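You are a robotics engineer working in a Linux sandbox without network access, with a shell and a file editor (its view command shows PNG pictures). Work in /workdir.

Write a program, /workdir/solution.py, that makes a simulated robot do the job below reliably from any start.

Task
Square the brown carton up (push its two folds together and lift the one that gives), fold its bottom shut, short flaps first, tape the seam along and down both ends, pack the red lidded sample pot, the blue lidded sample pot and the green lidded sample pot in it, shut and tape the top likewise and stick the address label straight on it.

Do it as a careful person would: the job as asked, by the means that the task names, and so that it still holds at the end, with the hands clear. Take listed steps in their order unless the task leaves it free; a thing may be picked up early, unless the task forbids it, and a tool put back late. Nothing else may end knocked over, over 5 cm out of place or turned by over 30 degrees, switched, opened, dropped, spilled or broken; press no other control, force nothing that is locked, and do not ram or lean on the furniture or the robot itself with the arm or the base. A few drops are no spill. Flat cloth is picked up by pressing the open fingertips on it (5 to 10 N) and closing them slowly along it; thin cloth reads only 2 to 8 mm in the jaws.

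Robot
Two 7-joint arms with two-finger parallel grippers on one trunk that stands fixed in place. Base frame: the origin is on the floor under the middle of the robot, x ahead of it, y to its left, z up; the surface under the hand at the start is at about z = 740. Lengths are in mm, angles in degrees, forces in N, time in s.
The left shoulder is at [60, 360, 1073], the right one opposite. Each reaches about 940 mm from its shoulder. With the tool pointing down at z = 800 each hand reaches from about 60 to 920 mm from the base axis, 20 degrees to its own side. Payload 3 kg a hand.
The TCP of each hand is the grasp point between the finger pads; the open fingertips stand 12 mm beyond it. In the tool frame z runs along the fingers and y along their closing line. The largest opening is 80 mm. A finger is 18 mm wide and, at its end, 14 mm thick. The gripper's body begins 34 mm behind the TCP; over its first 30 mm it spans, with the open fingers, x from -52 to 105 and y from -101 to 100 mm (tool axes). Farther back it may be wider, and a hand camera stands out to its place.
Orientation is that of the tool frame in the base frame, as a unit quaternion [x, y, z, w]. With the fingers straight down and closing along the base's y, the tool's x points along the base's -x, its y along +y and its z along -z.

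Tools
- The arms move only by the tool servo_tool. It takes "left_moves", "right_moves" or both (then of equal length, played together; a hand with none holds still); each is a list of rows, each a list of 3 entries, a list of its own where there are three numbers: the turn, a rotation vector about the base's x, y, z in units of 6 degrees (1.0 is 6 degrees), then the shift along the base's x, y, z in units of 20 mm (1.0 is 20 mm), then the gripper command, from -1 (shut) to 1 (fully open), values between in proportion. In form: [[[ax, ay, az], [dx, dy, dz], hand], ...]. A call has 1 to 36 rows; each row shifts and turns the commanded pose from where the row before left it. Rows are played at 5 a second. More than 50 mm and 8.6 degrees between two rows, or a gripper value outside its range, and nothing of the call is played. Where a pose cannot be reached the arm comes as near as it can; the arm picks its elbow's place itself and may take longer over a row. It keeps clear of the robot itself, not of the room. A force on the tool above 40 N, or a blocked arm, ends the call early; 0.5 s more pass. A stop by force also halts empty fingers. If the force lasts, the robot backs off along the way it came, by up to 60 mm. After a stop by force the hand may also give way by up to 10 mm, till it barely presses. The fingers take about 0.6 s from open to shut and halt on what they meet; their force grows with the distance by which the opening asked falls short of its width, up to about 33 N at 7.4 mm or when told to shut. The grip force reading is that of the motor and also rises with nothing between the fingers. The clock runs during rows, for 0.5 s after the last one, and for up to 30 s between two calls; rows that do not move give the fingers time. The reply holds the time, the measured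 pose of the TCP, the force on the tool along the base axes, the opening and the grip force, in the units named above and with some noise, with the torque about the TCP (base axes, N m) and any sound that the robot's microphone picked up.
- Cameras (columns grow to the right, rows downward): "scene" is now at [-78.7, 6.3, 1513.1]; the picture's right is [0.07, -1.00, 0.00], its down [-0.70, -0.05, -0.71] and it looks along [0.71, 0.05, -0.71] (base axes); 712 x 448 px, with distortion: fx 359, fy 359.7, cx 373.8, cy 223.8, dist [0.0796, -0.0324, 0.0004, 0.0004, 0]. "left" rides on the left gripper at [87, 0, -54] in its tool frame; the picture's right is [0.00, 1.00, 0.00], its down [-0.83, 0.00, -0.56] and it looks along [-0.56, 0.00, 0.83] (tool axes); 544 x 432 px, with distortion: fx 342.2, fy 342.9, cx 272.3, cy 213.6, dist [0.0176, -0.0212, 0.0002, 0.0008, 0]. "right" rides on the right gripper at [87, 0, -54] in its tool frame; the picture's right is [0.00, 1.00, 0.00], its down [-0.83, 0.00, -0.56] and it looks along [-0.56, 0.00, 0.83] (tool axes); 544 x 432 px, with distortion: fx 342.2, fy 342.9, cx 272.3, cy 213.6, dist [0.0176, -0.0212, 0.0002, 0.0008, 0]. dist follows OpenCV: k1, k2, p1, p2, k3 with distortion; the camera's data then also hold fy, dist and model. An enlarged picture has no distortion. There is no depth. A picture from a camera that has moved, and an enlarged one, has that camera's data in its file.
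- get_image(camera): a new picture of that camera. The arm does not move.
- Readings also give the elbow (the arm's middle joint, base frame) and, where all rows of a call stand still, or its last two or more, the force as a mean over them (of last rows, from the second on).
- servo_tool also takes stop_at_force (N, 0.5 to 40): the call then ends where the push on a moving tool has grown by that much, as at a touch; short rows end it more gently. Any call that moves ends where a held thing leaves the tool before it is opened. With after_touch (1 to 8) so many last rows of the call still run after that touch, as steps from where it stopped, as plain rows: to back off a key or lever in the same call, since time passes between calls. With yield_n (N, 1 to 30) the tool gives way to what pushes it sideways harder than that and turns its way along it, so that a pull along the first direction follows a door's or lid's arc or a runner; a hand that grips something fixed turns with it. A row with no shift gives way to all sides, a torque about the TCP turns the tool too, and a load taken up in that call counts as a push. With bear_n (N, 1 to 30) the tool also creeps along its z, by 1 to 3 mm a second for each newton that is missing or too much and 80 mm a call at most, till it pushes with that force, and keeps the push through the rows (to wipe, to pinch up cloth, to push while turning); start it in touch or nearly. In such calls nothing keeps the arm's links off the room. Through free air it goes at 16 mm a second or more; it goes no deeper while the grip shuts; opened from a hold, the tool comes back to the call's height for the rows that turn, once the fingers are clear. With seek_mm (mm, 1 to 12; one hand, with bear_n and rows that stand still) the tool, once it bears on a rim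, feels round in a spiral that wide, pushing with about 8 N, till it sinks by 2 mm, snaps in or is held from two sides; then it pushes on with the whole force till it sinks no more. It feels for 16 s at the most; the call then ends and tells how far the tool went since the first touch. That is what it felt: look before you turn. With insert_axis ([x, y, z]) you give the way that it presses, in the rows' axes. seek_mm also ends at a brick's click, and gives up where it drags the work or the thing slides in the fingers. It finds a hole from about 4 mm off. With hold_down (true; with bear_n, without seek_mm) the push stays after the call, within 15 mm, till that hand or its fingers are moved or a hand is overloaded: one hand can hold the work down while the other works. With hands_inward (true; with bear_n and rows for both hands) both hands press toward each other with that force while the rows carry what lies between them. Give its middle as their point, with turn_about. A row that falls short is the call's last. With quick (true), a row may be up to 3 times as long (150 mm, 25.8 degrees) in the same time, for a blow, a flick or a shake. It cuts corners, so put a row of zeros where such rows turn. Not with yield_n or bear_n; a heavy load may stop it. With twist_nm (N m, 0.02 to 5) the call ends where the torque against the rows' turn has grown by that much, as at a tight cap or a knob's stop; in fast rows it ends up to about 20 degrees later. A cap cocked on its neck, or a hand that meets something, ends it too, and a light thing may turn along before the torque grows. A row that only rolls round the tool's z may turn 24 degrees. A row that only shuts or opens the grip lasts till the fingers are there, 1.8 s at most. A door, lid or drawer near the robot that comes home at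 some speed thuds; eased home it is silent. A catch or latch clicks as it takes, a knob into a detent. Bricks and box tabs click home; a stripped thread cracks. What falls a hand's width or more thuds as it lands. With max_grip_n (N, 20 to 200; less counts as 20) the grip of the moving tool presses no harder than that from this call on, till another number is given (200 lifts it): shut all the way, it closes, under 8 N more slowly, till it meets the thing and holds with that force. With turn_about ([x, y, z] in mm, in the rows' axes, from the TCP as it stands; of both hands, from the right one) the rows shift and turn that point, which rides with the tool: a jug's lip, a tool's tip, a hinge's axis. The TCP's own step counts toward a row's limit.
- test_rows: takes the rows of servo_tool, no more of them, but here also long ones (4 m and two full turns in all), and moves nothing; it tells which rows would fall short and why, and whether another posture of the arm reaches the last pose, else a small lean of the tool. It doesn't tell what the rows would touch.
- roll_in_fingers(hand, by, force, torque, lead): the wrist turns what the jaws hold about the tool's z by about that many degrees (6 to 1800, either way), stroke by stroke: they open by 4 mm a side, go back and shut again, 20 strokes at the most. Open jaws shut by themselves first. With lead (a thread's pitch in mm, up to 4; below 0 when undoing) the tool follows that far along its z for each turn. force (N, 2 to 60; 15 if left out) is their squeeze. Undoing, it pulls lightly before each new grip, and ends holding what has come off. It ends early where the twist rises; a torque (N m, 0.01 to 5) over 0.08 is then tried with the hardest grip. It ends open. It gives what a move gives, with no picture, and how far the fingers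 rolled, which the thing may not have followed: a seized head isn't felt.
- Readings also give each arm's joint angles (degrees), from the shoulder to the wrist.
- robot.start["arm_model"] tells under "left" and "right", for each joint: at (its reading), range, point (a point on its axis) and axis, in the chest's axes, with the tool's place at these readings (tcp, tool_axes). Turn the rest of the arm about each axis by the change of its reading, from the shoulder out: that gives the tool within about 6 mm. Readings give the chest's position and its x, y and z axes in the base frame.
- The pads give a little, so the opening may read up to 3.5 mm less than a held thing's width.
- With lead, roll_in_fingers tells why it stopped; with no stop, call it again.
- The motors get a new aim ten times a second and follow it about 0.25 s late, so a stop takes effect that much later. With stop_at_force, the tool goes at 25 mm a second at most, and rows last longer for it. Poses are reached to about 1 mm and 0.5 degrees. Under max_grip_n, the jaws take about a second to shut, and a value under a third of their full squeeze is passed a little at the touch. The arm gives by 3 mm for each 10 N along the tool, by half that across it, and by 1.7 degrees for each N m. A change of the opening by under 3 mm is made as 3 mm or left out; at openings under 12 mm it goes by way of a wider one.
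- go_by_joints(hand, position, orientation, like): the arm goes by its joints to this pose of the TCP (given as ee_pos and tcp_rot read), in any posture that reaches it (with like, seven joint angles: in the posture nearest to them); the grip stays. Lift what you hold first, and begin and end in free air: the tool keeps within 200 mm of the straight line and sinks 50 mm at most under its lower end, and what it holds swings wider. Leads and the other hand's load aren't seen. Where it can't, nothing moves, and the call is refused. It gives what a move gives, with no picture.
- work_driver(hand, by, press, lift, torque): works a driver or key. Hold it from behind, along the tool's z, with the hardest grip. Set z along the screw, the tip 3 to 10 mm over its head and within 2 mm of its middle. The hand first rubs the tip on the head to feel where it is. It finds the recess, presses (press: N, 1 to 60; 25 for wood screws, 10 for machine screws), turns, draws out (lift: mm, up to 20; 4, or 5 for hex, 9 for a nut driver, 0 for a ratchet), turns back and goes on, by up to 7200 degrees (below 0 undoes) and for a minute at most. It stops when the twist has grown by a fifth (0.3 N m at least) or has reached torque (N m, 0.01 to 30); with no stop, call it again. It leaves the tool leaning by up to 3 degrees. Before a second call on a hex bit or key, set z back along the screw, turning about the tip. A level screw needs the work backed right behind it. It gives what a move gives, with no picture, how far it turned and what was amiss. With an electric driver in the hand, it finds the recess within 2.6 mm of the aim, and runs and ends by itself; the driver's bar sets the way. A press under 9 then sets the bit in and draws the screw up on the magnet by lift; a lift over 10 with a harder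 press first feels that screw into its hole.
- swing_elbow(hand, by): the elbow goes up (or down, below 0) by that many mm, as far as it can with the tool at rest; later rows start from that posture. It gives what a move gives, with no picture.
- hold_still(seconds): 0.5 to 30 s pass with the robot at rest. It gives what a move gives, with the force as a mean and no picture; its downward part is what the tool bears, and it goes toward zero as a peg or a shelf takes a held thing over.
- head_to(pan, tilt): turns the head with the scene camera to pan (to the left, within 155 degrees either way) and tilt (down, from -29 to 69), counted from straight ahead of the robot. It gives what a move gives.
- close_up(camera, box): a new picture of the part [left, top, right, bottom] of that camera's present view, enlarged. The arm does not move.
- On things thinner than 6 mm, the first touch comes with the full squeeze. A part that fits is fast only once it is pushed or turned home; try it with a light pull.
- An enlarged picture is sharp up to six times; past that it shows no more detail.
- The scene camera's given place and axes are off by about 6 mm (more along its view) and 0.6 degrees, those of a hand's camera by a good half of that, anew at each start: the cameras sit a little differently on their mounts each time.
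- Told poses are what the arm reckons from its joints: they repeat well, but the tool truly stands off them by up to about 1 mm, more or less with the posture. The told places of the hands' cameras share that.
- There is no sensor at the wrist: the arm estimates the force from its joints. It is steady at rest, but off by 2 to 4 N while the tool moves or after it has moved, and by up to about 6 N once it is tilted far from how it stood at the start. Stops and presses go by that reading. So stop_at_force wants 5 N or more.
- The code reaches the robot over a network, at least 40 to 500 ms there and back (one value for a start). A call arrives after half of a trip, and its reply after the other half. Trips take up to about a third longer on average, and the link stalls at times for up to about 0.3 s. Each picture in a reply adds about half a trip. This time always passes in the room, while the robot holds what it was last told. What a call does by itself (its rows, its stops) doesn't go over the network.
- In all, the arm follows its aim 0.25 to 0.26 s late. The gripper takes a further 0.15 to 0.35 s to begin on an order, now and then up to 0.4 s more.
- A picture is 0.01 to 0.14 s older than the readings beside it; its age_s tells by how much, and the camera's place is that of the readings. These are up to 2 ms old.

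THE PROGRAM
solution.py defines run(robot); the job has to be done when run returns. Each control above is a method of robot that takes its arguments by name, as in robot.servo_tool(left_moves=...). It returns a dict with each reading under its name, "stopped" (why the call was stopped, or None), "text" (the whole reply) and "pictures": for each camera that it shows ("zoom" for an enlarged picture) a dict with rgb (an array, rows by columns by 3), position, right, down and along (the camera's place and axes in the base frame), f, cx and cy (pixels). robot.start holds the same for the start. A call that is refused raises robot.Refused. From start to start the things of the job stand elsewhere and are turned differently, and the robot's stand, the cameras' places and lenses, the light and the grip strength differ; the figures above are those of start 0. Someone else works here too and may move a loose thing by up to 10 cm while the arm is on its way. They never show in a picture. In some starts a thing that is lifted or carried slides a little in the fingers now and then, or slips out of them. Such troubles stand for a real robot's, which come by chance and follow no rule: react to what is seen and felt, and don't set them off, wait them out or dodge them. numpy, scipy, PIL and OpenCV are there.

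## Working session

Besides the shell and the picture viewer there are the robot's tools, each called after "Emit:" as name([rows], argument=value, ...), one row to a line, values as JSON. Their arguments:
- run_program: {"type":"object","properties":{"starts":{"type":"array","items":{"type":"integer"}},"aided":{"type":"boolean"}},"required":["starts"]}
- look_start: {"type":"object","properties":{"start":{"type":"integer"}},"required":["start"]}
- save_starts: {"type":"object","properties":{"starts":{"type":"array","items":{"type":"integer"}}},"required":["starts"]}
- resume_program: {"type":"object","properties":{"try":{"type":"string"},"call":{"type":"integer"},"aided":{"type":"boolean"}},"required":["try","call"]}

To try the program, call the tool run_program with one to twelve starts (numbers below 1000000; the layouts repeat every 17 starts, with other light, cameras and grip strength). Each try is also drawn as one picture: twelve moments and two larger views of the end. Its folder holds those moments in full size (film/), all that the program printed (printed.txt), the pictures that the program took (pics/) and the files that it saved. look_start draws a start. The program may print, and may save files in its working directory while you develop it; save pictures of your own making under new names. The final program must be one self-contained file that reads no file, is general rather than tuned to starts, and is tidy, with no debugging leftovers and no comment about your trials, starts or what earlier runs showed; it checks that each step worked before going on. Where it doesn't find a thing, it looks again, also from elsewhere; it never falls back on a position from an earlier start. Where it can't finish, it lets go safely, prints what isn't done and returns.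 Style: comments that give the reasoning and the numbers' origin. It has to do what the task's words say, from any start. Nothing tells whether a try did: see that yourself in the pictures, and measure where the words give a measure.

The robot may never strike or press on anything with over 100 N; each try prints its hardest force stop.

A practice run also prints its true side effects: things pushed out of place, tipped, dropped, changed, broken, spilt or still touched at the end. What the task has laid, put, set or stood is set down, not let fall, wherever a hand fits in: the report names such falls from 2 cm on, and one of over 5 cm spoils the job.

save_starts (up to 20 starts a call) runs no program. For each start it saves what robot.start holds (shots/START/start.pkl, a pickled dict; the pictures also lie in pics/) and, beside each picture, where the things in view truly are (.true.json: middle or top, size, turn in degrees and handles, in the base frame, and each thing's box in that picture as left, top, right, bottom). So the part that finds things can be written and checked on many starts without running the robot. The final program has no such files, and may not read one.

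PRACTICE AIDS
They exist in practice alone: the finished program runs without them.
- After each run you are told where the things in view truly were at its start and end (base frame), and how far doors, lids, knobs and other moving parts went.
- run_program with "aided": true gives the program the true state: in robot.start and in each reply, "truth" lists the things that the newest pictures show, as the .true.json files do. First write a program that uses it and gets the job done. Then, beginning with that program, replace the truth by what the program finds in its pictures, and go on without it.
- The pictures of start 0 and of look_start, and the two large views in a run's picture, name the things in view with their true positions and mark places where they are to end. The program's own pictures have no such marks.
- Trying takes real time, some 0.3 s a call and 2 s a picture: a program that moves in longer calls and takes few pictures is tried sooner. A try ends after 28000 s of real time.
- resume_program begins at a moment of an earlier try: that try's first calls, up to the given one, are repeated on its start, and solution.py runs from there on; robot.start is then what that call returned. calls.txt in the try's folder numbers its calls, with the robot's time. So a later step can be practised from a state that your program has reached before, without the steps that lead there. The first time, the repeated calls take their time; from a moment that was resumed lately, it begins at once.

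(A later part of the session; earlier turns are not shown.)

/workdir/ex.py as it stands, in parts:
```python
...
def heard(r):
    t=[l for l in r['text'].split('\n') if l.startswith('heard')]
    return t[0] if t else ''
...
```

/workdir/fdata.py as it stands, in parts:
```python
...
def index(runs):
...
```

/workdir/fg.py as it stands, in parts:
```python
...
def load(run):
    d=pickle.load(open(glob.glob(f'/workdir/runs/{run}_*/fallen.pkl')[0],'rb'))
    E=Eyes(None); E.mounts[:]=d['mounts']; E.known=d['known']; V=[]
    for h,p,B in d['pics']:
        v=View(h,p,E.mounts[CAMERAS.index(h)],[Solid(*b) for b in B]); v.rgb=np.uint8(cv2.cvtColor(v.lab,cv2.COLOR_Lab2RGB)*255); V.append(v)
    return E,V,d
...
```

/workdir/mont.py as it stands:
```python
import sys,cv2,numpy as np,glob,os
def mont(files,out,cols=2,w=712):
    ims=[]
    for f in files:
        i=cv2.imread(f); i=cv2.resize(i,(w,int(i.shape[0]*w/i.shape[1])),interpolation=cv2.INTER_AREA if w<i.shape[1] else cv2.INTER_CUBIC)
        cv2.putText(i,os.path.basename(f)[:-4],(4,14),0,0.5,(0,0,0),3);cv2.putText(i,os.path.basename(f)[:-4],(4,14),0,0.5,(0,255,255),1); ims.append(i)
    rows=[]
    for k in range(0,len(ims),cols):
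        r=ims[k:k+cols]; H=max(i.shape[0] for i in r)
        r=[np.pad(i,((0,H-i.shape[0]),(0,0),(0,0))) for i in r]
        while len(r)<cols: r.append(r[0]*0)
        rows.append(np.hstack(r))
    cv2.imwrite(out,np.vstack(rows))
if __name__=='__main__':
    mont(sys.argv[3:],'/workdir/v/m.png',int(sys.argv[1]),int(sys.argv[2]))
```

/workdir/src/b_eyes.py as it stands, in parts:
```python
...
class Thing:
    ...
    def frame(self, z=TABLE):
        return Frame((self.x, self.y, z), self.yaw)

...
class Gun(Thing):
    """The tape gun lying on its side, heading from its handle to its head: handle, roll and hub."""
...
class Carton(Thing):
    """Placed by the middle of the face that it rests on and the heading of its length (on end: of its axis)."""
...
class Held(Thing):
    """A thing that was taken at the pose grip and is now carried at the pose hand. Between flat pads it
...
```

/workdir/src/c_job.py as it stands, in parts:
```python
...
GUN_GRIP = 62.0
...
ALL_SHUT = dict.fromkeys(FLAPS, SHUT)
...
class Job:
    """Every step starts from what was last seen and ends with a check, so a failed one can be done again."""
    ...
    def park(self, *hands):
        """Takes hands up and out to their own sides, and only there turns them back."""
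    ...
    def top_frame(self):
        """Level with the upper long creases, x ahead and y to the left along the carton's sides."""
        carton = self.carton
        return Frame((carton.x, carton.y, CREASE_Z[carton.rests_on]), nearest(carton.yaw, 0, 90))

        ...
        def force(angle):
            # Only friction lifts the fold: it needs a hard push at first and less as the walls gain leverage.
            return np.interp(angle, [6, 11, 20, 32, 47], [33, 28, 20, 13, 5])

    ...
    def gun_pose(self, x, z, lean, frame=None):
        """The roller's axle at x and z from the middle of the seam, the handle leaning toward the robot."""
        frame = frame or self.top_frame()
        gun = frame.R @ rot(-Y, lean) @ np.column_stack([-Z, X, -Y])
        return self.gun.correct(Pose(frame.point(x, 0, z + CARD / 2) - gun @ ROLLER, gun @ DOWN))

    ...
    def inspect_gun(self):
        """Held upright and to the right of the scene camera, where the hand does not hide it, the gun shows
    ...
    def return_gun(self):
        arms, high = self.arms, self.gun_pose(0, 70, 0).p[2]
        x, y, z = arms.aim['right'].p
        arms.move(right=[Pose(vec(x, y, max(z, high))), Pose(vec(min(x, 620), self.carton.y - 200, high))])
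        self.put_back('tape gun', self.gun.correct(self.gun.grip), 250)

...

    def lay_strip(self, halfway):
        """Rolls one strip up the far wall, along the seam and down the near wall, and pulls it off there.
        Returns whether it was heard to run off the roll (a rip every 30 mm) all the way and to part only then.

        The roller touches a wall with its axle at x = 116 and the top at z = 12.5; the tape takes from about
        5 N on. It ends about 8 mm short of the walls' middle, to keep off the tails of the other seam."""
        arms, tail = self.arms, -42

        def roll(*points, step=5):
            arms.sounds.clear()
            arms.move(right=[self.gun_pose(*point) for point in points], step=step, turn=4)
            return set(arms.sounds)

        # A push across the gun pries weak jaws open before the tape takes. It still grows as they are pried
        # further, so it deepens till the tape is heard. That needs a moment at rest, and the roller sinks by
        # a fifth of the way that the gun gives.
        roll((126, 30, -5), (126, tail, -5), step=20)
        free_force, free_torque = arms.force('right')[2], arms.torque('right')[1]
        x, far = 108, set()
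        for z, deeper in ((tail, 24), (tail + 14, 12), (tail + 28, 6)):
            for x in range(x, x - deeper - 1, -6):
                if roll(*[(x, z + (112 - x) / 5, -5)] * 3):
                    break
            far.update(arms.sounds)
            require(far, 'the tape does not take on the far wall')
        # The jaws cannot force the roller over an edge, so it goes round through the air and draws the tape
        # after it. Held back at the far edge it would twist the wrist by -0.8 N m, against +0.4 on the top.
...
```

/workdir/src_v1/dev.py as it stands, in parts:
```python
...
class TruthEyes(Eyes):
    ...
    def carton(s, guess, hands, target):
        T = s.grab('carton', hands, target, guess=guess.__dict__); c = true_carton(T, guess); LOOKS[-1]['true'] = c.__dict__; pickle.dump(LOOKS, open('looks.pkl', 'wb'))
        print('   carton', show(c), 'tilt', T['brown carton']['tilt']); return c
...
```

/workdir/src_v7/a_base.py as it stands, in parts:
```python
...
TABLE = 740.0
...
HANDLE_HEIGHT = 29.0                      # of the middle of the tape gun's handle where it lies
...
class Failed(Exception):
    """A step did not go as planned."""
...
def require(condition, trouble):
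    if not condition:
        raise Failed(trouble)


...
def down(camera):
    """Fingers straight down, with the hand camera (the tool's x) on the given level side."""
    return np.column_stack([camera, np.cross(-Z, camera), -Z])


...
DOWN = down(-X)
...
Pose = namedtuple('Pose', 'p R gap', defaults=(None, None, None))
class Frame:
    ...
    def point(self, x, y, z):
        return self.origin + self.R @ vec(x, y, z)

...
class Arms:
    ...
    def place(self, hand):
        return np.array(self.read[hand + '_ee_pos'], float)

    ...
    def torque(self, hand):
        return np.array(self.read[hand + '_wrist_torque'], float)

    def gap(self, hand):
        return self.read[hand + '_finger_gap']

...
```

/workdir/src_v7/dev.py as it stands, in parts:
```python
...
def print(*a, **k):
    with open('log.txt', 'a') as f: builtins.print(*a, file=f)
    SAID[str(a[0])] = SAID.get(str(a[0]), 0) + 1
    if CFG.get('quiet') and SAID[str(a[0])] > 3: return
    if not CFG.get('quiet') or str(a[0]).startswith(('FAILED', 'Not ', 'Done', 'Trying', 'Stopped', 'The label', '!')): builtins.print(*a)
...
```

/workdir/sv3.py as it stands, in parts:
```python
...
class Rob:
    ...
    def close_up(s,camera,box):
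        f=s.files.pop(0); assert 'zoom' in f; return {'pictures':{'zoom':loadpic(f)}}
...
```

View /workdir/v/m.png

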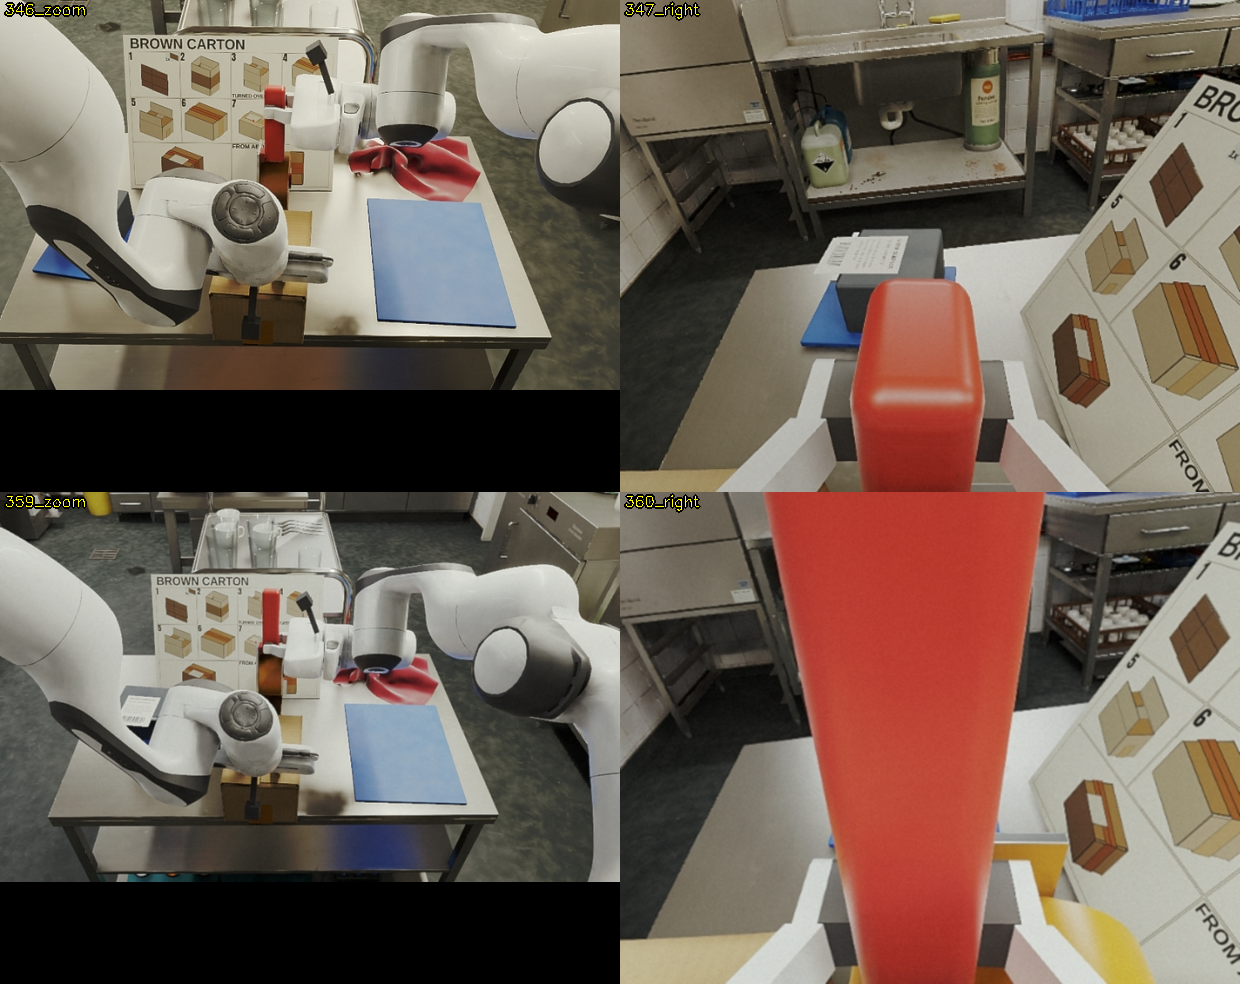

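```bash
cd /workdir && grep -n "class Held" -A48 solution.py; grep -n "def in_hand" -A22 solution.py; sed -n 1283,1305p solution.py
```

```text
434:class Held(Thing):
435-    """A thing that was taken at the pose grip and is now carried at the pose hand. Between flat pads it
436-    can only slide along the tool's x and z (here x and y) and turn about their closing line (yaw)."""
437-    thing: Thing = None
438-    grip: Pose = None
439-    hand: Pose = None
440-
441-    def solids(self):
442-        R = self.hand.R @ rot(Y, self.yaw) @ self.grip.R.T
443-        origin = self.place_of(np.zeros(3))
444-        return [solid._replace(centre=origin + R @ (solid.centre - self.grip.p), axes=R @ solid.axes)
445-                for solid in self.thing.solids()]
446-
447-    def place_of(self, point):
448-        """Where a point of the thing is now, given in the tool's axes as it was taken."""
449-        return self.hand.p + self.hand.R @ (vec(self.x, 0, self.y) + rot(Y, self.yaw) @ point)
450-
451-    def correct(self, pose):
452-        """The pose that brings the thing where the given one would have, had it not slid."""
453-        R = pose.R @ rot(Y, -self.yaw)
454-        return Pose(pose.p - R @ vec(self.x, 0, self.y), R, pose.gap)
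455-
456-
457-def arm_solids(arms, hand):
458-    """The arm, as far as it blocks a view: fingers, gripper, camera, wrist, forearm and upper arm."""
459-    p, R, elbow = arms.place(hand), arms.attitude(hand), vec(*arms.read[hand + '_elbow'])
460-    boxes = [((0, side * (arms.gap(hand) / 2 + 12), -11), (13, 14, 25)) for side in (-1, 1)]
461-    boxes += [((0, 0, -68), (34, 106, 36)), ((26, 0, -64), (82, 24, 22))]
462-    wrist = p - 210 * R[:, 2]
463-    return ([Solid(p + R @ vec(*centre), R * vec(*half)) for centre, half in boxes]
464-            + [rod(p - 100 * R[:, 2], p - 290 * R[:, 2], 58), rod(wrist, elbow, 100),
465-               rod(elbow, vec(60, 360 * SIDE[hand], 1073), 90)])
466-
467-
468-def hidden(points, eye, solids):
469-    """Which of the points a solid hides from the eye. Solids are shrunk by 0.3 mm to spare their own edges."""
470-    found = np.zeros(len(points), bool)
471-    for solid in solids:
472-        sizes = np.linalg.norm(solid.axes, axis=0)
473-        inverse = np.linalg.inv(solid.axes * np.maximum(sizes - 0.3, 0.01) / sizes).T
474-        start, ray = (points - solid.centre) @ inverse, (eye - points) @ inverse + 1e-9
475-        enter, leave = np.sort([(-1 - start) / ray, (1 - start) / ray], axis=0)
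476-        if solid.round:
477-            a, b, c = ((p[:, :2] * q[:, :2]).sum(1) for p, q in ((ray, ray), (start, ray), (start, start)))
478-            root = np.sqrt(np.maximum(b * b - a * (c - 1), 0))
479-            enter[:, 0], leave[:, 0] = (-b - root) / a, (-b + root) / a
480-        found |= np.maximum(enter.max(1), 0) < np.minimum(leave.min(1), 1)
481-    return found
482-
768:    def in_hand(self, held, views, xs, ys):
769-        """How a carried thing sits in the fingers, given the slides it may have made, or None if it is gone."""
770-        slides = product(xs, ys, range(-24, 25, 6))
771-        guesses = sorted((replace(held, x=x, y=y, yaw=yaw) for x, y, yaw in slides),
772-                         key=lambda guess: fitness(guess.solids(), views, 5)[0, 0])
773-        fits = [self.refine([guess], views, blurs=(8, 6, 5, 4, 3, 2, 2, 1.5, 1)) for guess in guesses[-5:]]
774-        likely = {share: held for (held,), (share,) in fits if share > 0.3 and held.x < max(xs) + 3}
775-        return likely[max(likely)] if likely else None
776-
777-    def refine(self, things, views, fixed=(), blurs=(5, 4, 3, 3, 2, 2, 1.5, 1, 1), learn=False):
778-        """Pulls the things' edges onto the nearest edges in the views (Gauss-Newton, with the search
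779-        narrowing). Returns the things and the share of each one's edges that were found."""
780-        things = list(things)
781-        free = [(index, name) for index, thing in enumerate(things) for name in thing.freedoms]
782-        size = len(free) + self.mounts.size
783-        mounts = self.mounts.copy()
784-        marks = [Marks(thing.solids(), 9 if isinstance(thing, Carton) else 4) for thing in things]
785-        for blur in blurs:
786-            shapes = [thing.solids() for thing in things]
787-            normal, pull = np.zeros((size, size)), np.zeros(size)
788-            found, sought = np.zeros(len(things)), np.zeros(len(things))
789-            for index, thing in enumerate(things):
790-                points, ways = marks[index].on(shapes[index])
    def turn_lengthwise(self):
        """Turns the carton on the table by a standing long flap."""
        arms, station = self.arms, self.station
        start = vec(self.carton.x, self.carton.y, nearest(self.carton.yaw - 90, 45, 180))
        goal = vec(station.x, station.y, station.yaw + 90)

        def hold(part, gap, up=0.0):
            x, y, yaw = start * (1 - part) + goal * part
            return Frame((x, y, CREASE_Z['flaps']), yaw).tips((-HALF_W, 0, 45 + up), down(Y), gap)

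        self.expected = replace(self.carton, x=station.x, y=station.y, yaw=station.yaw,
                                shear=self.carton.shear, far=SHUT, near=SHUT, left=0.0, right=0.0)
        self.park('left')
        arms.move(right=[hold(0, 40, 110), hold(0, 40, 40)])
        arms.move(right=hold(0, 40), step=15)
        self.release = lambda: arms.move(right=Pose(gap=40))
        arms.move(right=Pose(gap=0))
        arms.move(right=[hold(part, 0) for part in steps(0, 1, 0.05)])
        self.release = None
        arms.move(right=Pose(gap=40))
        arms.move(right=hold(1, 40, 90), step=20)
        require(self.look(self.expected).apart(station) < 20, 'the carton did not turn')
```

```bash
cd /workdir && python3 - <<'P'
def sub(f,a,b):
    s=open(f).read(); assert s.count(a)==1,(f,a); open(f,'w').write(s.replace(a,b))
sub('src/c_job.py','''    def lay_strip(self, halfway):
''','''    def lower_gun(self, z):
        """Lowers the roller 10 mm behind the far wall. Nothing is in its way there unless the gun slides down."""
        arms, free = self.arms, self.arms.force('right')[2]
        stopped = arms.move(right=[self.gun_pose(126, 30, -5), self.gun_pose(126, z, -5)], step=20, turn=4,
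                            may_stop=True)
        require(arms.gap('right') > 10, 'the tape gun has slipped out')
        if stopped or arms.force('right')[2] > free + 12:       # twice what the reading may be off
            self.retake_gun()
            raise Failed('the tape gun slid down in the fingers')

    def retake_gun(self):
        """The gun stands on the table, held by the end of its handle, which is no grip to carry it by. The
        fingers loosen by 2 mm a side, which keeps it upright, and slide down to just over their old place."""
        arms = self.arms
        self.gun = replace(self.gun, x=0, y=0, yaw=0)
        arms.move(right=Pose(gap=Gun.width + 4))
        arms.move(right=self.gun_pose(126, TABLE + 16 - self.top_frame().origin[2], -5), step=5, stop_at_force=12,
                  may_stop=True)
        arms.move(right=Pose(gap=0))
        arms.move(right=self.gun_pose(126, 70, -5), step=20)
        self.inspect_gun()

    def lay_strip(self, halfway):
''')
sub('src/c_job.py','''        # A push across the gun pries weak jaws open before the tape takes. It still grows as they are pried
        # further, so it deepens till the tape is heard. That needs a moment at rest, and the roller sinks by
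        # a fifth of the way that the gun gives.
        roll((126, 30, -5), (126, tail, -5), step=20)
        free_force, free_torque = arms.force('right')[2], arms.torque('right')[1]
''','''        self.lower_gun(tail)
        free_force, free_torque = arms.force('right')[2], arms.torque('right')[1]
        # A push across the gun pries weak jaws open before the tape takes. It still grows as they are pried
        # further, so it deepens till the tape is heard. That needs a moment at rest, and the roller sinks by
        # a fifth of the way that the gun gives.
''')
P
cat > t_retake.py <<'P'

def run(robot):
    np.set_printoptions(precision=1, suppress=True)
    job = Job(robot); a = job.arms
    a.aim['right'] = a.aim['right']._replace(gap=0); a.aim['left'] = a.aim['left']._replace(gap=50)
    job.carton = Carton(604.5, 6, 175, 'bottom', **ALL_SHUT)
    gun = Gun(600, -347, -3); job.loose['tape gun'] = job.homes['tape gun'] = gun
    rest = gun.frame(gun.foot + HANDLE_HEIGHT - 2)
    job.gun = Held(0, 0, 0, gun, Pose(rest.point(GUN_GRIP, 0, 0), rest.R @ DOWN, 44))
    old = a.move
    def move(*k, **kw):
        o = old(*k, **kw); print(o, a.place('right'), a.force('right'), a.torque('right'), a.gap('right'), a.sounds, end=' ')
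        r = robot.close_up(camera='scene', box=[320, 90, 480, 250]); t = r.get('truth') or []
        t = t['things'] if isinstance(t, dict) else t
        print([(x['centre'], x['handles'], x.get('tilt'), x['yaw']) for x in t if 'gun' in x['name']]); return o
    a.move = move
    job.retake_gun(); print(job.gun.x, job.gun.y, job.gun.yaw)
    a.move = old
    job.return_gun(); job.park(); robot.close_up(camera='scene', box=[280, 110, 560, 310])
P
python3 - <<'P'
src=''.join(open('/workdir/src/'+f).read() for f in ('a_base.py','b_eyes.py','c_job.py'))
open('/workdir/solution.py','w').write(src+open('/workdir/t_retake.py').read())
P
python3 -c "
import json,glob
for f in sorted(glob.glob('/workdir/shots/*/pics/*scene*.true.json'))[:1]:
    print([x for x in (lambda t: t['things'] if isinstance(t,dict) else t)(json.load(open(f))) if 'gun' in x['name']])"
```

```text
[{'name': 'red tape gun', 'centre': [701.0, -362.0, 777.0], 'size': [307.0, 125.0, 58.0], 'yaw': 1.0, 'tilt': 0, 'foot_top_z': [748.0, 807.0], 'handles': [[608.0, -381.0, 777.0]], 'box': [496, 178, 549, 263]}]
```

Emit:
resume_program(try="151_start138", call=299, aided=true)

```text
start 138: the program ran to its end; ended at 724 s after 19 calls; force stops 0; side effects: none; picture: runs/153_start138/film.png
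truly, at the start (base frame, mm): brown carton middle [674.0, 77.0, 742.0], turned -83.0 degrees; red lidded sample pot middle [582.0, -216.0, 770.0], turned -93.0 degrees; brown carton inside top [624.0, 71.0, 813.0], turned -83.0 degrees; blue lidded sample pot middle [662.0, -220.0, 770.0], turned -93.0 degrees; green lidded sample pot middle [741.0, -224.0, 770.0], turned -93.0 degrees; address label middle [712.0, 337.0, 823.0], turned -101.0 degrees; brown carton right bottom flap middle [607.0, -102.0, 744.0], turned to -0.0 degrees (shut 90.0, open 0.0); brown carton back bottom flap middle [600.0, -73.0, 751.0], turned to 0.0 degrees (shut 90.0, open 0.0); red tape gun middle [694.0, -347.0, 777.0], turned -3.0 degrees; sample board middle [703.0, -308.0, 744.0], turned -93.0 degrees; brown carton back wall middle [690.0, -62.0, 751.0], turned to 178.0 degrees (shut 90.0, open 0.0); brown carton back top flap middle [781.0, -51.0, 751.0], turned to 0.0 degrees (shut 90.0, open 0.0); brown carton left bottom flap middle [583.0, 97.0, 748.0], turned to 0.0 degrees (shut 90.0, open 0.0); brown carton front bottom flap middle [583.0, 66.0, 742.0], turned to 0.0 degrees (shut 90.0, open 0.0); label feeder middle [745.0, 331.0, 785.0], turned -101.0 degrees; brown carton left wall middle [670.0, 107.0, 748.0], turned to 2.0 degrees (shut 90.0, open 0.0)
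truly, at the end (base frame, mm): brown carton middle [600.0, -64.0, 797.0], turned 174.0 degrees; blue lidded sample pot middle [652.0, 27.0, 769.0], turned -68.0 degrees; address label middle [712.0, 337.0, 823.0], turned -101.0 degrees; red tape gun middle [703.0, -335.0, 777.0], turned -3.0 degrees; label feeder middle [745.0, 331.0, 785.0], turned -101.0 degrees; brown carton front top flap middle [602.0, -41.0, 880.0], turned to 39.9 degrees (shut 90.0, open 0.0); sample board middle [702.0, -308.0, 744.0], turned -93.0 degrees; label board middle [729.0, 334.0, 744.0], turned -101.0 degrees; brown carton back top flap middle [605.0, 56.0, 880.0], turned to 40.4 degrees (shut 90.0, open 0.0); brown carton back wall middle [608.0, 79.0, 797.0], turned to 92.8 degrees (shut 90.0, open 0.0); brown carton right top flap middle [538.0, 16.0, 850.0], turned to 88.4 degrees (shut 90.0, open 0.0); brown carton left top flap middle [670.0, -1.0, 850.0], turned to 88.4 degrees (shut 90.0, open 0.0)
truly, parts that move: brown carton right bottom flap turns from 90 (shut) to 0 (open) degrees: -0 at the start, -0 to -0 on the way, -0 at the end; brown carton back bottom flap turns from 90 (shut) to 0 (open) degrees: 0 at the start, 0 to 0 on the way, 0 at the end; brown carton back wall turns from 90 (shut) to 0 (open) degrees: 178 at the start, 92.8 to 178 on the way, 92.8 at the end; brown carton back top flap turns from 90 (shut) to 0 (open) degrees: 0 at the start, 0 to 90.3 on the way, 40.4 at the end; brown carton left bottom flap turns from 90 (shut) to 0 (open) degrees: 0 at the start, 0 to 0 on the way, 0 at the end; brown carton front bottom flap turns from 90 (shut) to 0 (open) degrees: 0 at the start, 0 to 0 on the way, 0 at the end; brown carton left wall turns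 from 90 (shut) to 0 (open) degrees: 2 at the start, 2 to 87.2 on the way, 87.2 at the end; brown carton right top flap turns from 90 (shut) to 0 (open) degrees: 90 at the start, 88.4 to 90 on the way, 88.4 at the end
False [778.2  -5.6 984.2] [ 3.  -1.7 -2.7] [ 0.4  0.3 -0. ] 26.0 [] [([786.0, -8.0, 887.0], [[779.0, -8.0, 982.0]], 90, -179.0)]
False [778.8  -6.5 928. ] [ 3.8 -1.3 -0.9] [ 0.1  0.2 -0.2] 26.0 [] [([790.0, -10.0, 884.0], [[788.0, -10.0, 979.0]], 90, 178.0)]
False [778.1  -6.3 928.9] [ 2.4 -1.6  0. ] [0.4 0.6 0. ] 22.2 [] [([789.0, -11.0, 886.0], [[785.0, -10.0, 981.0]], 89, -180.0)]
False [ 778.3   -6.7 1093.6] [ 1.2 -1.2 -8. ] [ 0.5  0.2 -0.1] 21.9 [] [([792.0, -12.0, 1051.0], [[783.0, -10.0, 1146.0]], 89, -178.0)]
False [ 783.3 -143.  1058.9] [ 1.1 -0.2 -7.1] [ 0.3  0.2 -0.2] 21.9 [] [([793.0, -147.0, 1015.0], [[792.0, -146.0, 1110.0]], 89, -176.0)]
-2.364754458704618 0.10582984571082865 0.276753963132156
```

```bash
cd /workdir && cat > solution.py <<'P'
def run(robot):
    print('\n'.join(l for l in robot.start['text'].split('\n') if not l.startswith(('left_','chest','head','right_j','right_el'))), robot.start['stopped'])
P
grep -n "def in_hue" -B2 -A12 solution_v7.py; grep -n "^HUES\|^COLOURS" -A4 solution_v7.py; grep -n "def take" -A22 solution_v7.py | head -40;  python3 -c "
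from mont import mont
import glob
mont(sorted(glob.glob('runs/153_start138/pics/*zoom.png'))[-7:],'v/m.png',4,400)"
```

```text
619-        return np.clip((spread - off) / 10, 0, 1) * np.clip((chroma - least) / 6, 0, 1)
620-
621:    def in_hue(self, points, colour):
622-        """How many of the points show in the very hue of that colour: shaded card comes within 20 degrees of red."""
623-        u, v = (self.project(points).T + 0.5).astype(int)
624-        (hue, spread, _), (_, a, b) = COLOURS[colour], self.lab[v, u].T
625-        off = abs(nearest(np.degrees(np.arctan2(b, a)), hue, 360) - hue)
626-        return ((off < spread - 20) & (np.hypot(a, b) > 14)).sum()
627-
628-    def edges_near(self, pixels, normals, blur):
629-        """How far along its normal each pixel is from an edge that runs its way, and how sure that is."""
630-        reach = int(2.5 * blur + 2)
631-        shifts = np.arange(-reach, reach + 1)
632-        at = np.float32(pixels[:, None] + shifts[:, None] * normals[:, None])
633-        xx, xy, yy = np.moveaxis(cv2.remap(self.slopes, at[..., 0], at[..., 1], cv2.INTER_LINEAR), 2, 0)
526:COLOURS = {'brown': (90, 30, 11), 'blue': (268, 40, 5), 'red': (35, 35, 7), 'green': (145, 32, 7)}
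527-CAMERAS = ('left', 'right', 'scene')
528-UNMOVED = 8.0       # two sightings of a thing at rest differ by less: the stated errors of two hand cameras
529-
530-
736:    def take(self, hands, target=None, size=230):
737-        """New views from those hands and, given a target, the scene camera's close-up of size mm round it."""
738-        robot = self.arms.robot
739-        views = [self.view(hand, robot.get_image(camera=hand)['pictures'][hand]) for hand in hands]
740-        if target is not None:
741-            scene = self.scene = self.scene or self.view('scene', robot.get_image(camera='scene')['pictures']['scene'])
742-            centre, half = scene.project(target), size * scene.focal / scene.local(target)[2] * (1, 0.75)
743-            box = np.clip([centre - half, centre + half], 0, scene.size).astype(int).ravel().tolist()
744-            views.append(self.view('scene', robot.close_up(camera='scene', box=box)['pictures']['zoom']))
745-        return views
746-
747-    def align(self, things, view):
748-        """Turns a camera on its mount till the things lie in its view roughly where they are known to be. The
749-        scene camera's stated errors come to 20 mm on the table; from so far, refine() can catch wrong edges."""
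750-        solids, pivot = [solid for thing in things for solid in thing.solids()], things[0].frame().origin
751-        shifts = np.array(list(product(steps(-60, 60, 4), steps(-60, 60, 4), [0])))
752-        shift = shifts[fitness(solids, [view], 6, shifts=shifts, pivot=pivot).argmax()]
753-        turn = np.cross(unit(view.local(pivot + shift)), unit(view.local(pivot)))
754-        self.mounts[CAMERAS.index(view.camera), 3:] += np.degrees(turn)
755-
756-    def find(self, guesses, views, reach=36, turn=12, fixed=()):
757-        """The guess that matches best, fitted to the views, or None if even that one is not there."""
758-        thing, _ = max((search(guess, views, reach, turn, fixed) for guess in guesses), key=lambda found: found[1])
--
1649:    def take_pot(self, name):
1650-        """Lifts a pot upright. One that has fallen over is set on its foot first."""
1651-        for _ in range(5):
1652-            self.arms.move(right=Pose(vec(*self.pot_grip(self.loose[name]).p[:2], CARRY_Z + 20), down(-Y)))
1653-            pot = self.pick(name, self.pot_grip, [CARRY_Z - BOARD_TOP - POT_GRIP])
1654-            if pot.tilt == UPRIGHT:
1655-                return
1656-            self.right_pot(pot)
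1657-        raise Failed(f'the {name} cannot be set on its foot')
1658-
1659-    def right_pot(self, pot):
1660-        """Tips a fallen pot by 65 degrees, the most that keeps the gripper off the board, and lets it settle:
1661-        from its lid onto its side, or from there onto its foot. If its lid points away from the camera it is
1662-        only laid down the other way round. At the board's near left corner, the wrist clears the gun.
1663-        The heights are those of the TCP when the pot's lowest rim just reaches the board."""
1664-        (x, y, _), heading = self.board.frame().point(-130, 65, 0), 70
```

Emit:
resume_program(try="151_start138", call=299, aided=true)

```text
start 138: the program ran to its end; ended at 691 s after 0 calls; force stops 0; side effects: wc gun is still touched; wc carton back top is still touched; wc carton front top is still touched; picture: runs/154_start138/film.png
truly, at the start (base frame, mm): brown carton middle [674.0, 77.0, 742.0], turned -83.0 degrees; red lidded sample pot middle [582.0, -216.0, 770.0], turned -93.0 degrees; brown carton inside top [624.0, 71.0, 813.0], turned -83.0 degrees; blue lidded sample pot middle [662.0, -220.0, 770.0], turned -93.0 degrees; green lidded sample pot middle [741.0, -224.0, 770.0], turned -93.0 degrees; address label middle [712.0, 337.0, 823.0], turned -101.0 degrees; brown carton right bottom flap middle [607.0, -102.0, 744.0], turned to -0.0 degrees (shut 90.0, open 0.0); brown carton back bottom flap middle [600.0, -73.0, 751.0], turned to 0.0 degrees (shut 90.0, open 0.0); red tape gun middle [694.0, -347.0, 777.0], turned -3.0 degrees; sample board middle [703.0, -308.0, 744.0], turned -93.0 degrees; brown carton back wall middle [690.0, -62.0, 751.0], turned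 to 178.0 degrees (shut 90.0, open 0.0); brown carton back top flap middle [781.0, -51.0, 751.0], turned to 0.0 degrees (shut 90.0, open 0.0); brown carton left bottom flap middle [583.0, 97.0, 748.0], turned to 0.0 degrees (shut 90.0, open 0.0); brown carton front bottom flap middle [583.0, 66.0, 742.0], turned to 0.0 degrees (shut 90.0, open 0.0); label feeder middle [745.0, 331.0, 785.0], turned -101.0 degrees; brown carton left wall middle [670.0, 107.0, 748.0], turned to 2.0 degrees (shut 90.0, open 0.0)
truly, at the end (base frame, mm): brown carton middle [601.0, -66.0, 797.0], turned 175.0 degrees; address label middle [712.0, 337.0, 823.0], turned -101.0 degrees; brown carton right top flap middle [538.0, 13.0, 849.0], turned to 90.0 degrees (shut 90.0, open 0.0); red tape gun middle [792.0, -10.0, 950.0], turned -178.0 degrees; brown carton back top flap middle [604.0, 42.0, 853.0], turned to 90.3 degrees (shut 90.0, open 0.0); brown carton right wall middle [503.0, 15.0, 797.0], turned to 87.2 degrees (shut 90.0, open 0.0); brown carton front top flap middle [604.0, -30.0, 853.0], turned to 90.3 degrees (shut 90.0, open 0.0); brown carton back wall middle [607.0, 78.0, 797.0], turned to 92.8 degrees (shut 90.0, open 0.0); brown carton left top flap middle [670.0, -1.0, 849.0], turned to 90.0 degrees (shut 90.0, open 0.0); brown carton left wall middle [706.0, -3.0, 797.0], turned to 87.2 degrees (shut 90.0, open 0.0); carton leaflet middle [991.0, 77.0, 873.0], turned -90.0 degrees; sample board middle [702.0, -308.0, 744.0], turned -93.0 degrees; label feeder middle [745.0, 331.0, 785.0], turned -101.0 degrees; label board middle [729.0, 334.0, 744.0], turned -101.0 degrees; wine red napkin middle [994.0, -306.0, 757.0], its own corners [[950.0, -199.0, 741.0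], [1083.0, -253.0, 749.0], [1035.0, -420.0, 741.0], [881.0, -366.0, 741.0]], 38% lying open
truly, parts that move: brown carton right bottom flap turns from 90 (shut) to 0 (open) degrees: -0 at the start, -0 to -0 on the way, -0 at the end; brown carton back bottom flap turns from 90 (shut) to 0 (open) degrees: 0 at the start, 0 to 0 on the way, 0 at the end; brown carton back wall turns from 90 (shut) to 0 (open) degrees: 178 at the start, 92.8 to 178 on the way, 92.8 at the end; brown carton back top flap turns from 90 (shut) to 0 (open) degrees: 0 at the start, 0 to 90.3 on the way, 90.3 at the end; brown carton left bottom flap turns from 90 (shut) to 0 (open) degrees: 0 at the start, 0 to 0 on the way, 0 at the end; brown carton front bottom flap turns from 90 (shut) to 0 (open) degrees: 0 at the start, 0 to 0 on the way, 0 at the end; brown carton left wall turns from 90 (shut) to 0 (open) degrees: 2 at the start, 2 to 87.2 on the way, 87.2 at the end; brown carton right top flap turns from 90 (shut) to 0 (open) degrees: 90 at the start, 90 to 90 on the way, 90 at the end
time: 690.8
right_ee_pos: [778.2, -5.4, 983.7]
right_tcp_rot: [0.544, 0.458, 0.496, -0.498]
right_force: [1.8, -2.6, -5.9]
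right_wrist_torque: [0.36, 0.26, -0.02]
right_finger_gap: 21.9
right_gripper_force: 44.8
right joints allow a turn about the tool's z of: [60.0, -260.0] None
```

View /workdir/v/m.png

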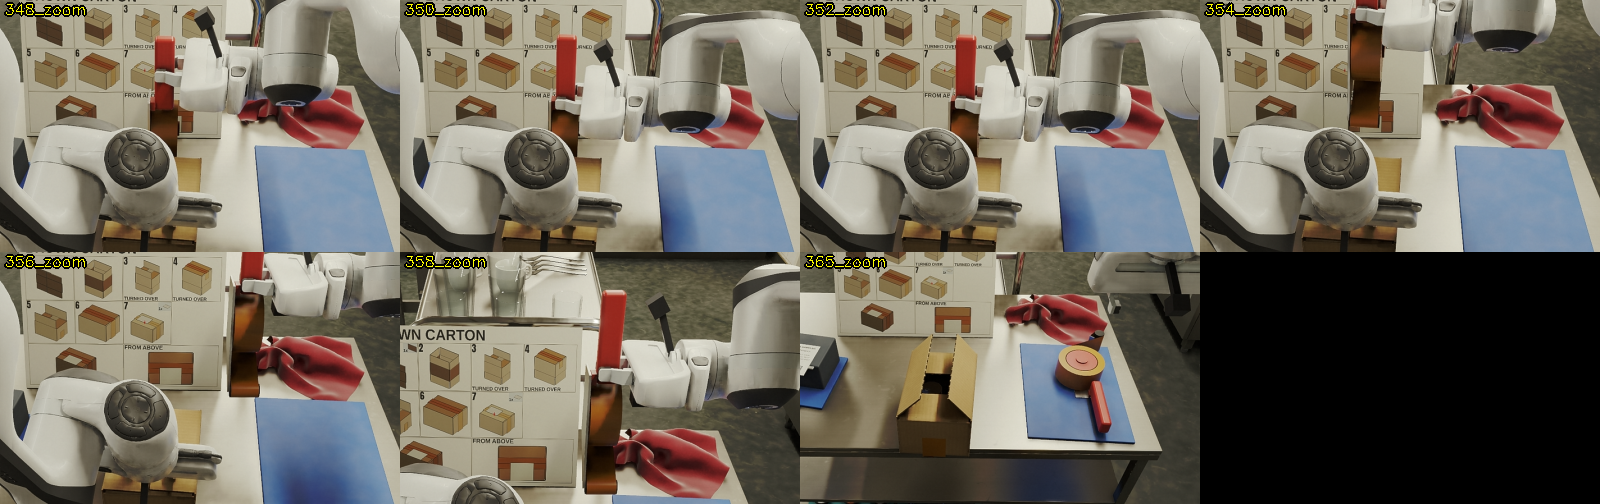

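```bash
cd /workdir && python3 - <<'P'
s=open('src/c_job.py').read()
i,j=s.index('    def lower_gun(self, z):'),s.index('    def lay_strip(self, halfway):')
s=s[:i]+'''    def lower_gun(self, z):
        """Lowers the roller 10 mm behind the far wall. Nothing is in its way there unless the gun slides down
        in the fingers. Then the table catches it, if the carton is not raised on its flaps."""
        arms, path = self.arms, [self.gun_pose(126, 30, -5), self.gun_pose(126, z, -5)]
        # The force reading may be off by 6 N: three times that is a sure touch.
        if arms.move(right=path, step=20, turn=4, may_stop=True) or arms.force('right')[2] > 18:
            if arms.gap('right') > 10 and self.carton.rests_on == 'bottom':
                self.retake_gun()
            raise Failed('the tape gun does not hang free behind the carton')

    def retake_gun(self):
        """The gun stands on the table, held by the end of its handle, which is no grip to carry it by. The
        fingers loosen by 2 mm a side, which keeps it upright, and slide down to 3 mm over their old place."""
        arms = self.arms
        self.gun = replace(self.gun, x=0, y=0, yaw=0)
        standing = self.gun_pose(126, TABLE + 14 - self.top_frame().origin[2], -5)
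        arms.move(right=Pose(gap=Gun.width + 4))
        arms.move(right=standing, step=5, stop_at_force=12, may_stop=True)
        arms.move(right=Pose(gap=0))
        arms.move(right=self.gun_pose(126, 70, -5), step=20)
        self.inspect_gun()

'''+s[j:]
open('src/c_job.py','w').write(s)
t=open('t_retake.py').read().replace("Gun(600, -347, -3)","Gun(600, -361, -3)").replace("    old = a.move\n","    print(a.place('right'), a.force('right')); old = a.move\n")
open('t_retake.py','w').write(t)
src=''.join(open('/workdir/src/'+f).read() for f in ('a_base.py','b_eyes.py','c_job.py'))
open('/workdir/solution.py','w').write(src+t)
P
```

```text
(no output)
```

Emit:
resume_program(try="151_start138", call=299)

```text
start 138: the program ran to its end; ended at 724 s after 19 calls; force stops 0; side effects: none; picture: runs/155_start138/film.png
truly, at the start (base frame, mm): brown carton middle [674.0, 77.0, 742.0], turned -83.0 degrees; red lidded sample pot middle [582.0, -216.0, 770.0], turned -93.0 degrees; brown carton inside top [624.0, 71.0, 813.0], turned -83.0 degrees; blue lidded sample pot middle [662.0, -220.0, 770.0], turned -93.0 degrees; green lidded sample pot middle [741.0, -224.0, 770.0], turned -93.0 degrees; address label middle [712.0, 337.0, 823.0], turned -101.0 degrees; brown carton right bottom flap middle [607.0, -102.0, 744.0], turned to -0.0 degrees (shut 90.0, open 0.0); brown carton back bottom flap middle [600.0, -73.0, 751.0], turned to 0.0 degrees (shut 90.0, open 0.0); red tape gun middle [694.0, -347.0, 777.0], turned -3.0 degrees; sample board middle [703.0, -308.0, 744.0], turned -93.0 degrees; brown carton back wall middle [690.0, -62.0, 751.0], turned to 178.0 degrees (shut 90.0, open 0.0); brown carton back top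 flap middle [781.0, -51.0, 751.0], turned to 0.0 degrees (shut 90.0, open 0.0); brown carton left bottom flap middle [583.0, 97.0, 748.0], turned to 0.0 degrees (shut 90.0, open 0.0); brown carton front bottom flap middle [583.0, 66.0, 742.0], turned to 0.0 degrees (shut 90.0, open 0.0); label feeder middle [745.0, 331.0, 785.0], turned -101.0 degrees; brown carton left wall middle [670.0, 107.0, 748.0], turned to 2.0 degrees (shut 90.0, open 0.0)
truly, at the end (base frame, mm): brown carton middle [600.0, -64.0, 797.0], turned 174.0 degrees; blue lidded sample pot middle [652.0, 26.0, 769.0], turned -68.0 degrees; address label middle [712.0, 337.0, 823.0], turned -101.0 degrees; red tape gun middle [704.0, -348.0, 777.0], turned -3.0 degrees; label feeder middle [745.0, 331.0, 785.0], turned -101.0 degrees; brown carton front top flap middle [602.0, -42.0, 880.0], turned to 39.9 degrees (shut 90.0, open 0.0); sample board middle [702.0, -308.0, 744.0], turned -93.0 degrees; label board middle [729.0, 334.0, 744.0], turned -101.0 degrees; brown carton back top flap middle [605.0, 56.0, 880.0], turned to 40.4 degrees (shut 90.0, open 0.0); brown carton back wall middle [607.0, 79.0, 797.0], turned to 92.8 degrees (shut 90.0, open 0.0); brown carton right top flap middle [538.0, 15.0, 850.0], turned to 88.4 degrees (shut 90.0, open 0.0); brown carton left top flap middle [670.0, -1.0, 850.0], turned to 88.4 degrees (shut 90.0, open 0.0)
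truly, parts that move: brown carton right bottom flap turns from 90 (shut) to 0 (open) degrees: -0 at the start, -0 to -0 on the way, -0 at the end; brown carton back bottom flap turns from 90 (shut) to 0 (open) degrees: 0 at the start, 0 to 0 on the way, 0 at the end; brown carton back wall turns from 90 (shut) to 0 (open) degrees: 178 at the start, 92.8 to 178 on the way, 92.8 at the end; brown carton back top flap turns from 90 (shut) to 0 (open) degrees: 0 at the start, 0 to 90.3 on the way, 40.4 at the end; brown carton left bottom flap turns from 90 (shut) to 0 (open) degrees: 0 at the start, 0 to 0 on the way, 0 at the end; brown carton front bottom flap turns from 90 (shut) to 0 (open) degrees: 0 at the start, 0 to 0 on the way, 0 at the end; brown carton left wall turns from 90 (shut) to 0 (open) degrees: 2 at the start, 2 to 87.2 on the way, 87.2 at the end; brown carton right top flap turns from 90 (shut) to 0 (open) degrees: 90 at the start, 88.4 to 90 on the way, 88.4 at the end
[778.2  -5.4 983.7] [ 1.8 -2.6 -5.9]
False [778.2  -5.6 984.2] [ 3.  -1.7 -2.7] [ 0.4  0.3 -0. ] 26.0 [] []
False [778.7  -6.6 925.3] [ 3.7 -1.5 -0.9] [ 0.1  0.2 -0.2] 26.0 [] []
False [778.1  -6.3 926.6] [ 2.4 -0.9 -0.2] [ 0.5  0.6 -0. ] 22.2 [] []
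False [ 778.6   -6.7 1094.2] [ 1.3 -1.2 -7.8] [ 0.4  0.2 -0.1] 21.9 [] []
False [ 783.4 -142.2 1060. ] [ 1.5 -0.6 -6.8] [ 0.4  0.2 -0.1] 21.9 [] []
2.380726609850931 -0.03814810455562201 -0.2233368574512662
```

```bash
cd /workdir && cp solution_v7.py solution.py && wc -l solution.py && cat mk && diff -r src_v7 src | head -120
```

```text
1795 solution.py
#!/bin/bash
# mk [truth] [stop=N] [from RUN STAGE] | final
cd /workdir
python3 - "$@" <<'P'
import sys,json,glob,pickle
a=sys.argv[1:]; cfg={}
src=''.join(open('src/'+f).read() for f in ('a_base.py','b_eyes.py','c_job.py'))
SNAPS={"grip), self.return_gun":'gun lifted',"before = replace(self.gun, hand=self.arms.aim['right'])":'gun aside','top |= roll((87, 8, -15), (30, 8, -10))':'gun mid','Pose(R=frame.R @ tilted @ R)])':'pot held'}
if 'final' not in a:
    for k,v in SNAPS.items(): assert src.count(k)==1,k; src=src.replace(k,k+'; self.snap(%r)'%v)
    src+=open('src/dev.py').read()
for i,x in enumerate(a):
    if x in('truth','joints','quiet'): cfg[x]=1
    if '=' in x: k,v=x.split('='); cfg[k]=float(v)
    if x=='from':
        r=(a[i+1]+':*').split(':'); d=glob.glob('runs/%03d_start%s'%(int(r[0]),r[1]))[0]; cfg['state']='/workdir/%s/state%02d.pkl'%(d,int(a[i+2]))
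        print('resume',d[5:],'call',pickle.load(open(cfg['state'],'rb'))['n'])
json.dump(cfg,open('cfg.json','w')); open('solution.py','w').write(src); compile(src,'s','exec')
P
diff -r src_v7/c_job.py src/c_job.py
739a740,761
>     def lower_gun(self, z):
>         """Lowers the roller 10 mm behind the far wall. Nothing is in its way there unless the gun slides down
>         in the fingers. Then the table catches it, if the carton is not raised on its flaps."""
>         arms, path = self.arms, [self.gun_pose(126, 30, -5), self.gun_pose(126, z, -5)]
>         # The force reading may be off by 6 N: three times that is a sure touch.
>         if arms.move(right=path, step=20, turn=4, may_stop=True) or arms.force('right')[2] > 18:
>             if arms.gap('right') > 10 and self.carton.rests_on == 'bottom':
>                 self.retake_gun()
>             raise Failed('the tape gun does not hang free behind the carton')
> 
>     def retake_gun(self):
>         """The gun stands on the table, held by the end of its handle, which is no grip to carry it by. The
>         fingers loosen by 2 mm a side, which keeps it upright, and slide down to 3 mm over their old place."""
>         arms = self.arms
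>         self.gun = replace(self.gun, x=0, y=0, yaw=0)
>         standing = self.gun_pose(126, TABLE + 14 - self.top_frame().origin[2], -5)
>         arms.move(right=Pose(gap=Gun.width + 4))
>         arms.move(right=standing, step=5, stop_at_force=12, may_stop=True)
>         arms.move(right=Pose(gap=0))
>         arms.move(right=self.gun_pose(126, 70, -5), step=20)
>         self.inspect_gun()
> 
752a775,776
>         self.lower_gun(tail)
>         free_force, free_torque = arms.force('right')[2], arms.torque('right')[1]
756,757d779
<         roll((126, 30, -5), (126, tail, -5), step=20)
<         free_force, free_torque = arms.force('right')[2], arms.torque('right')[1]
```

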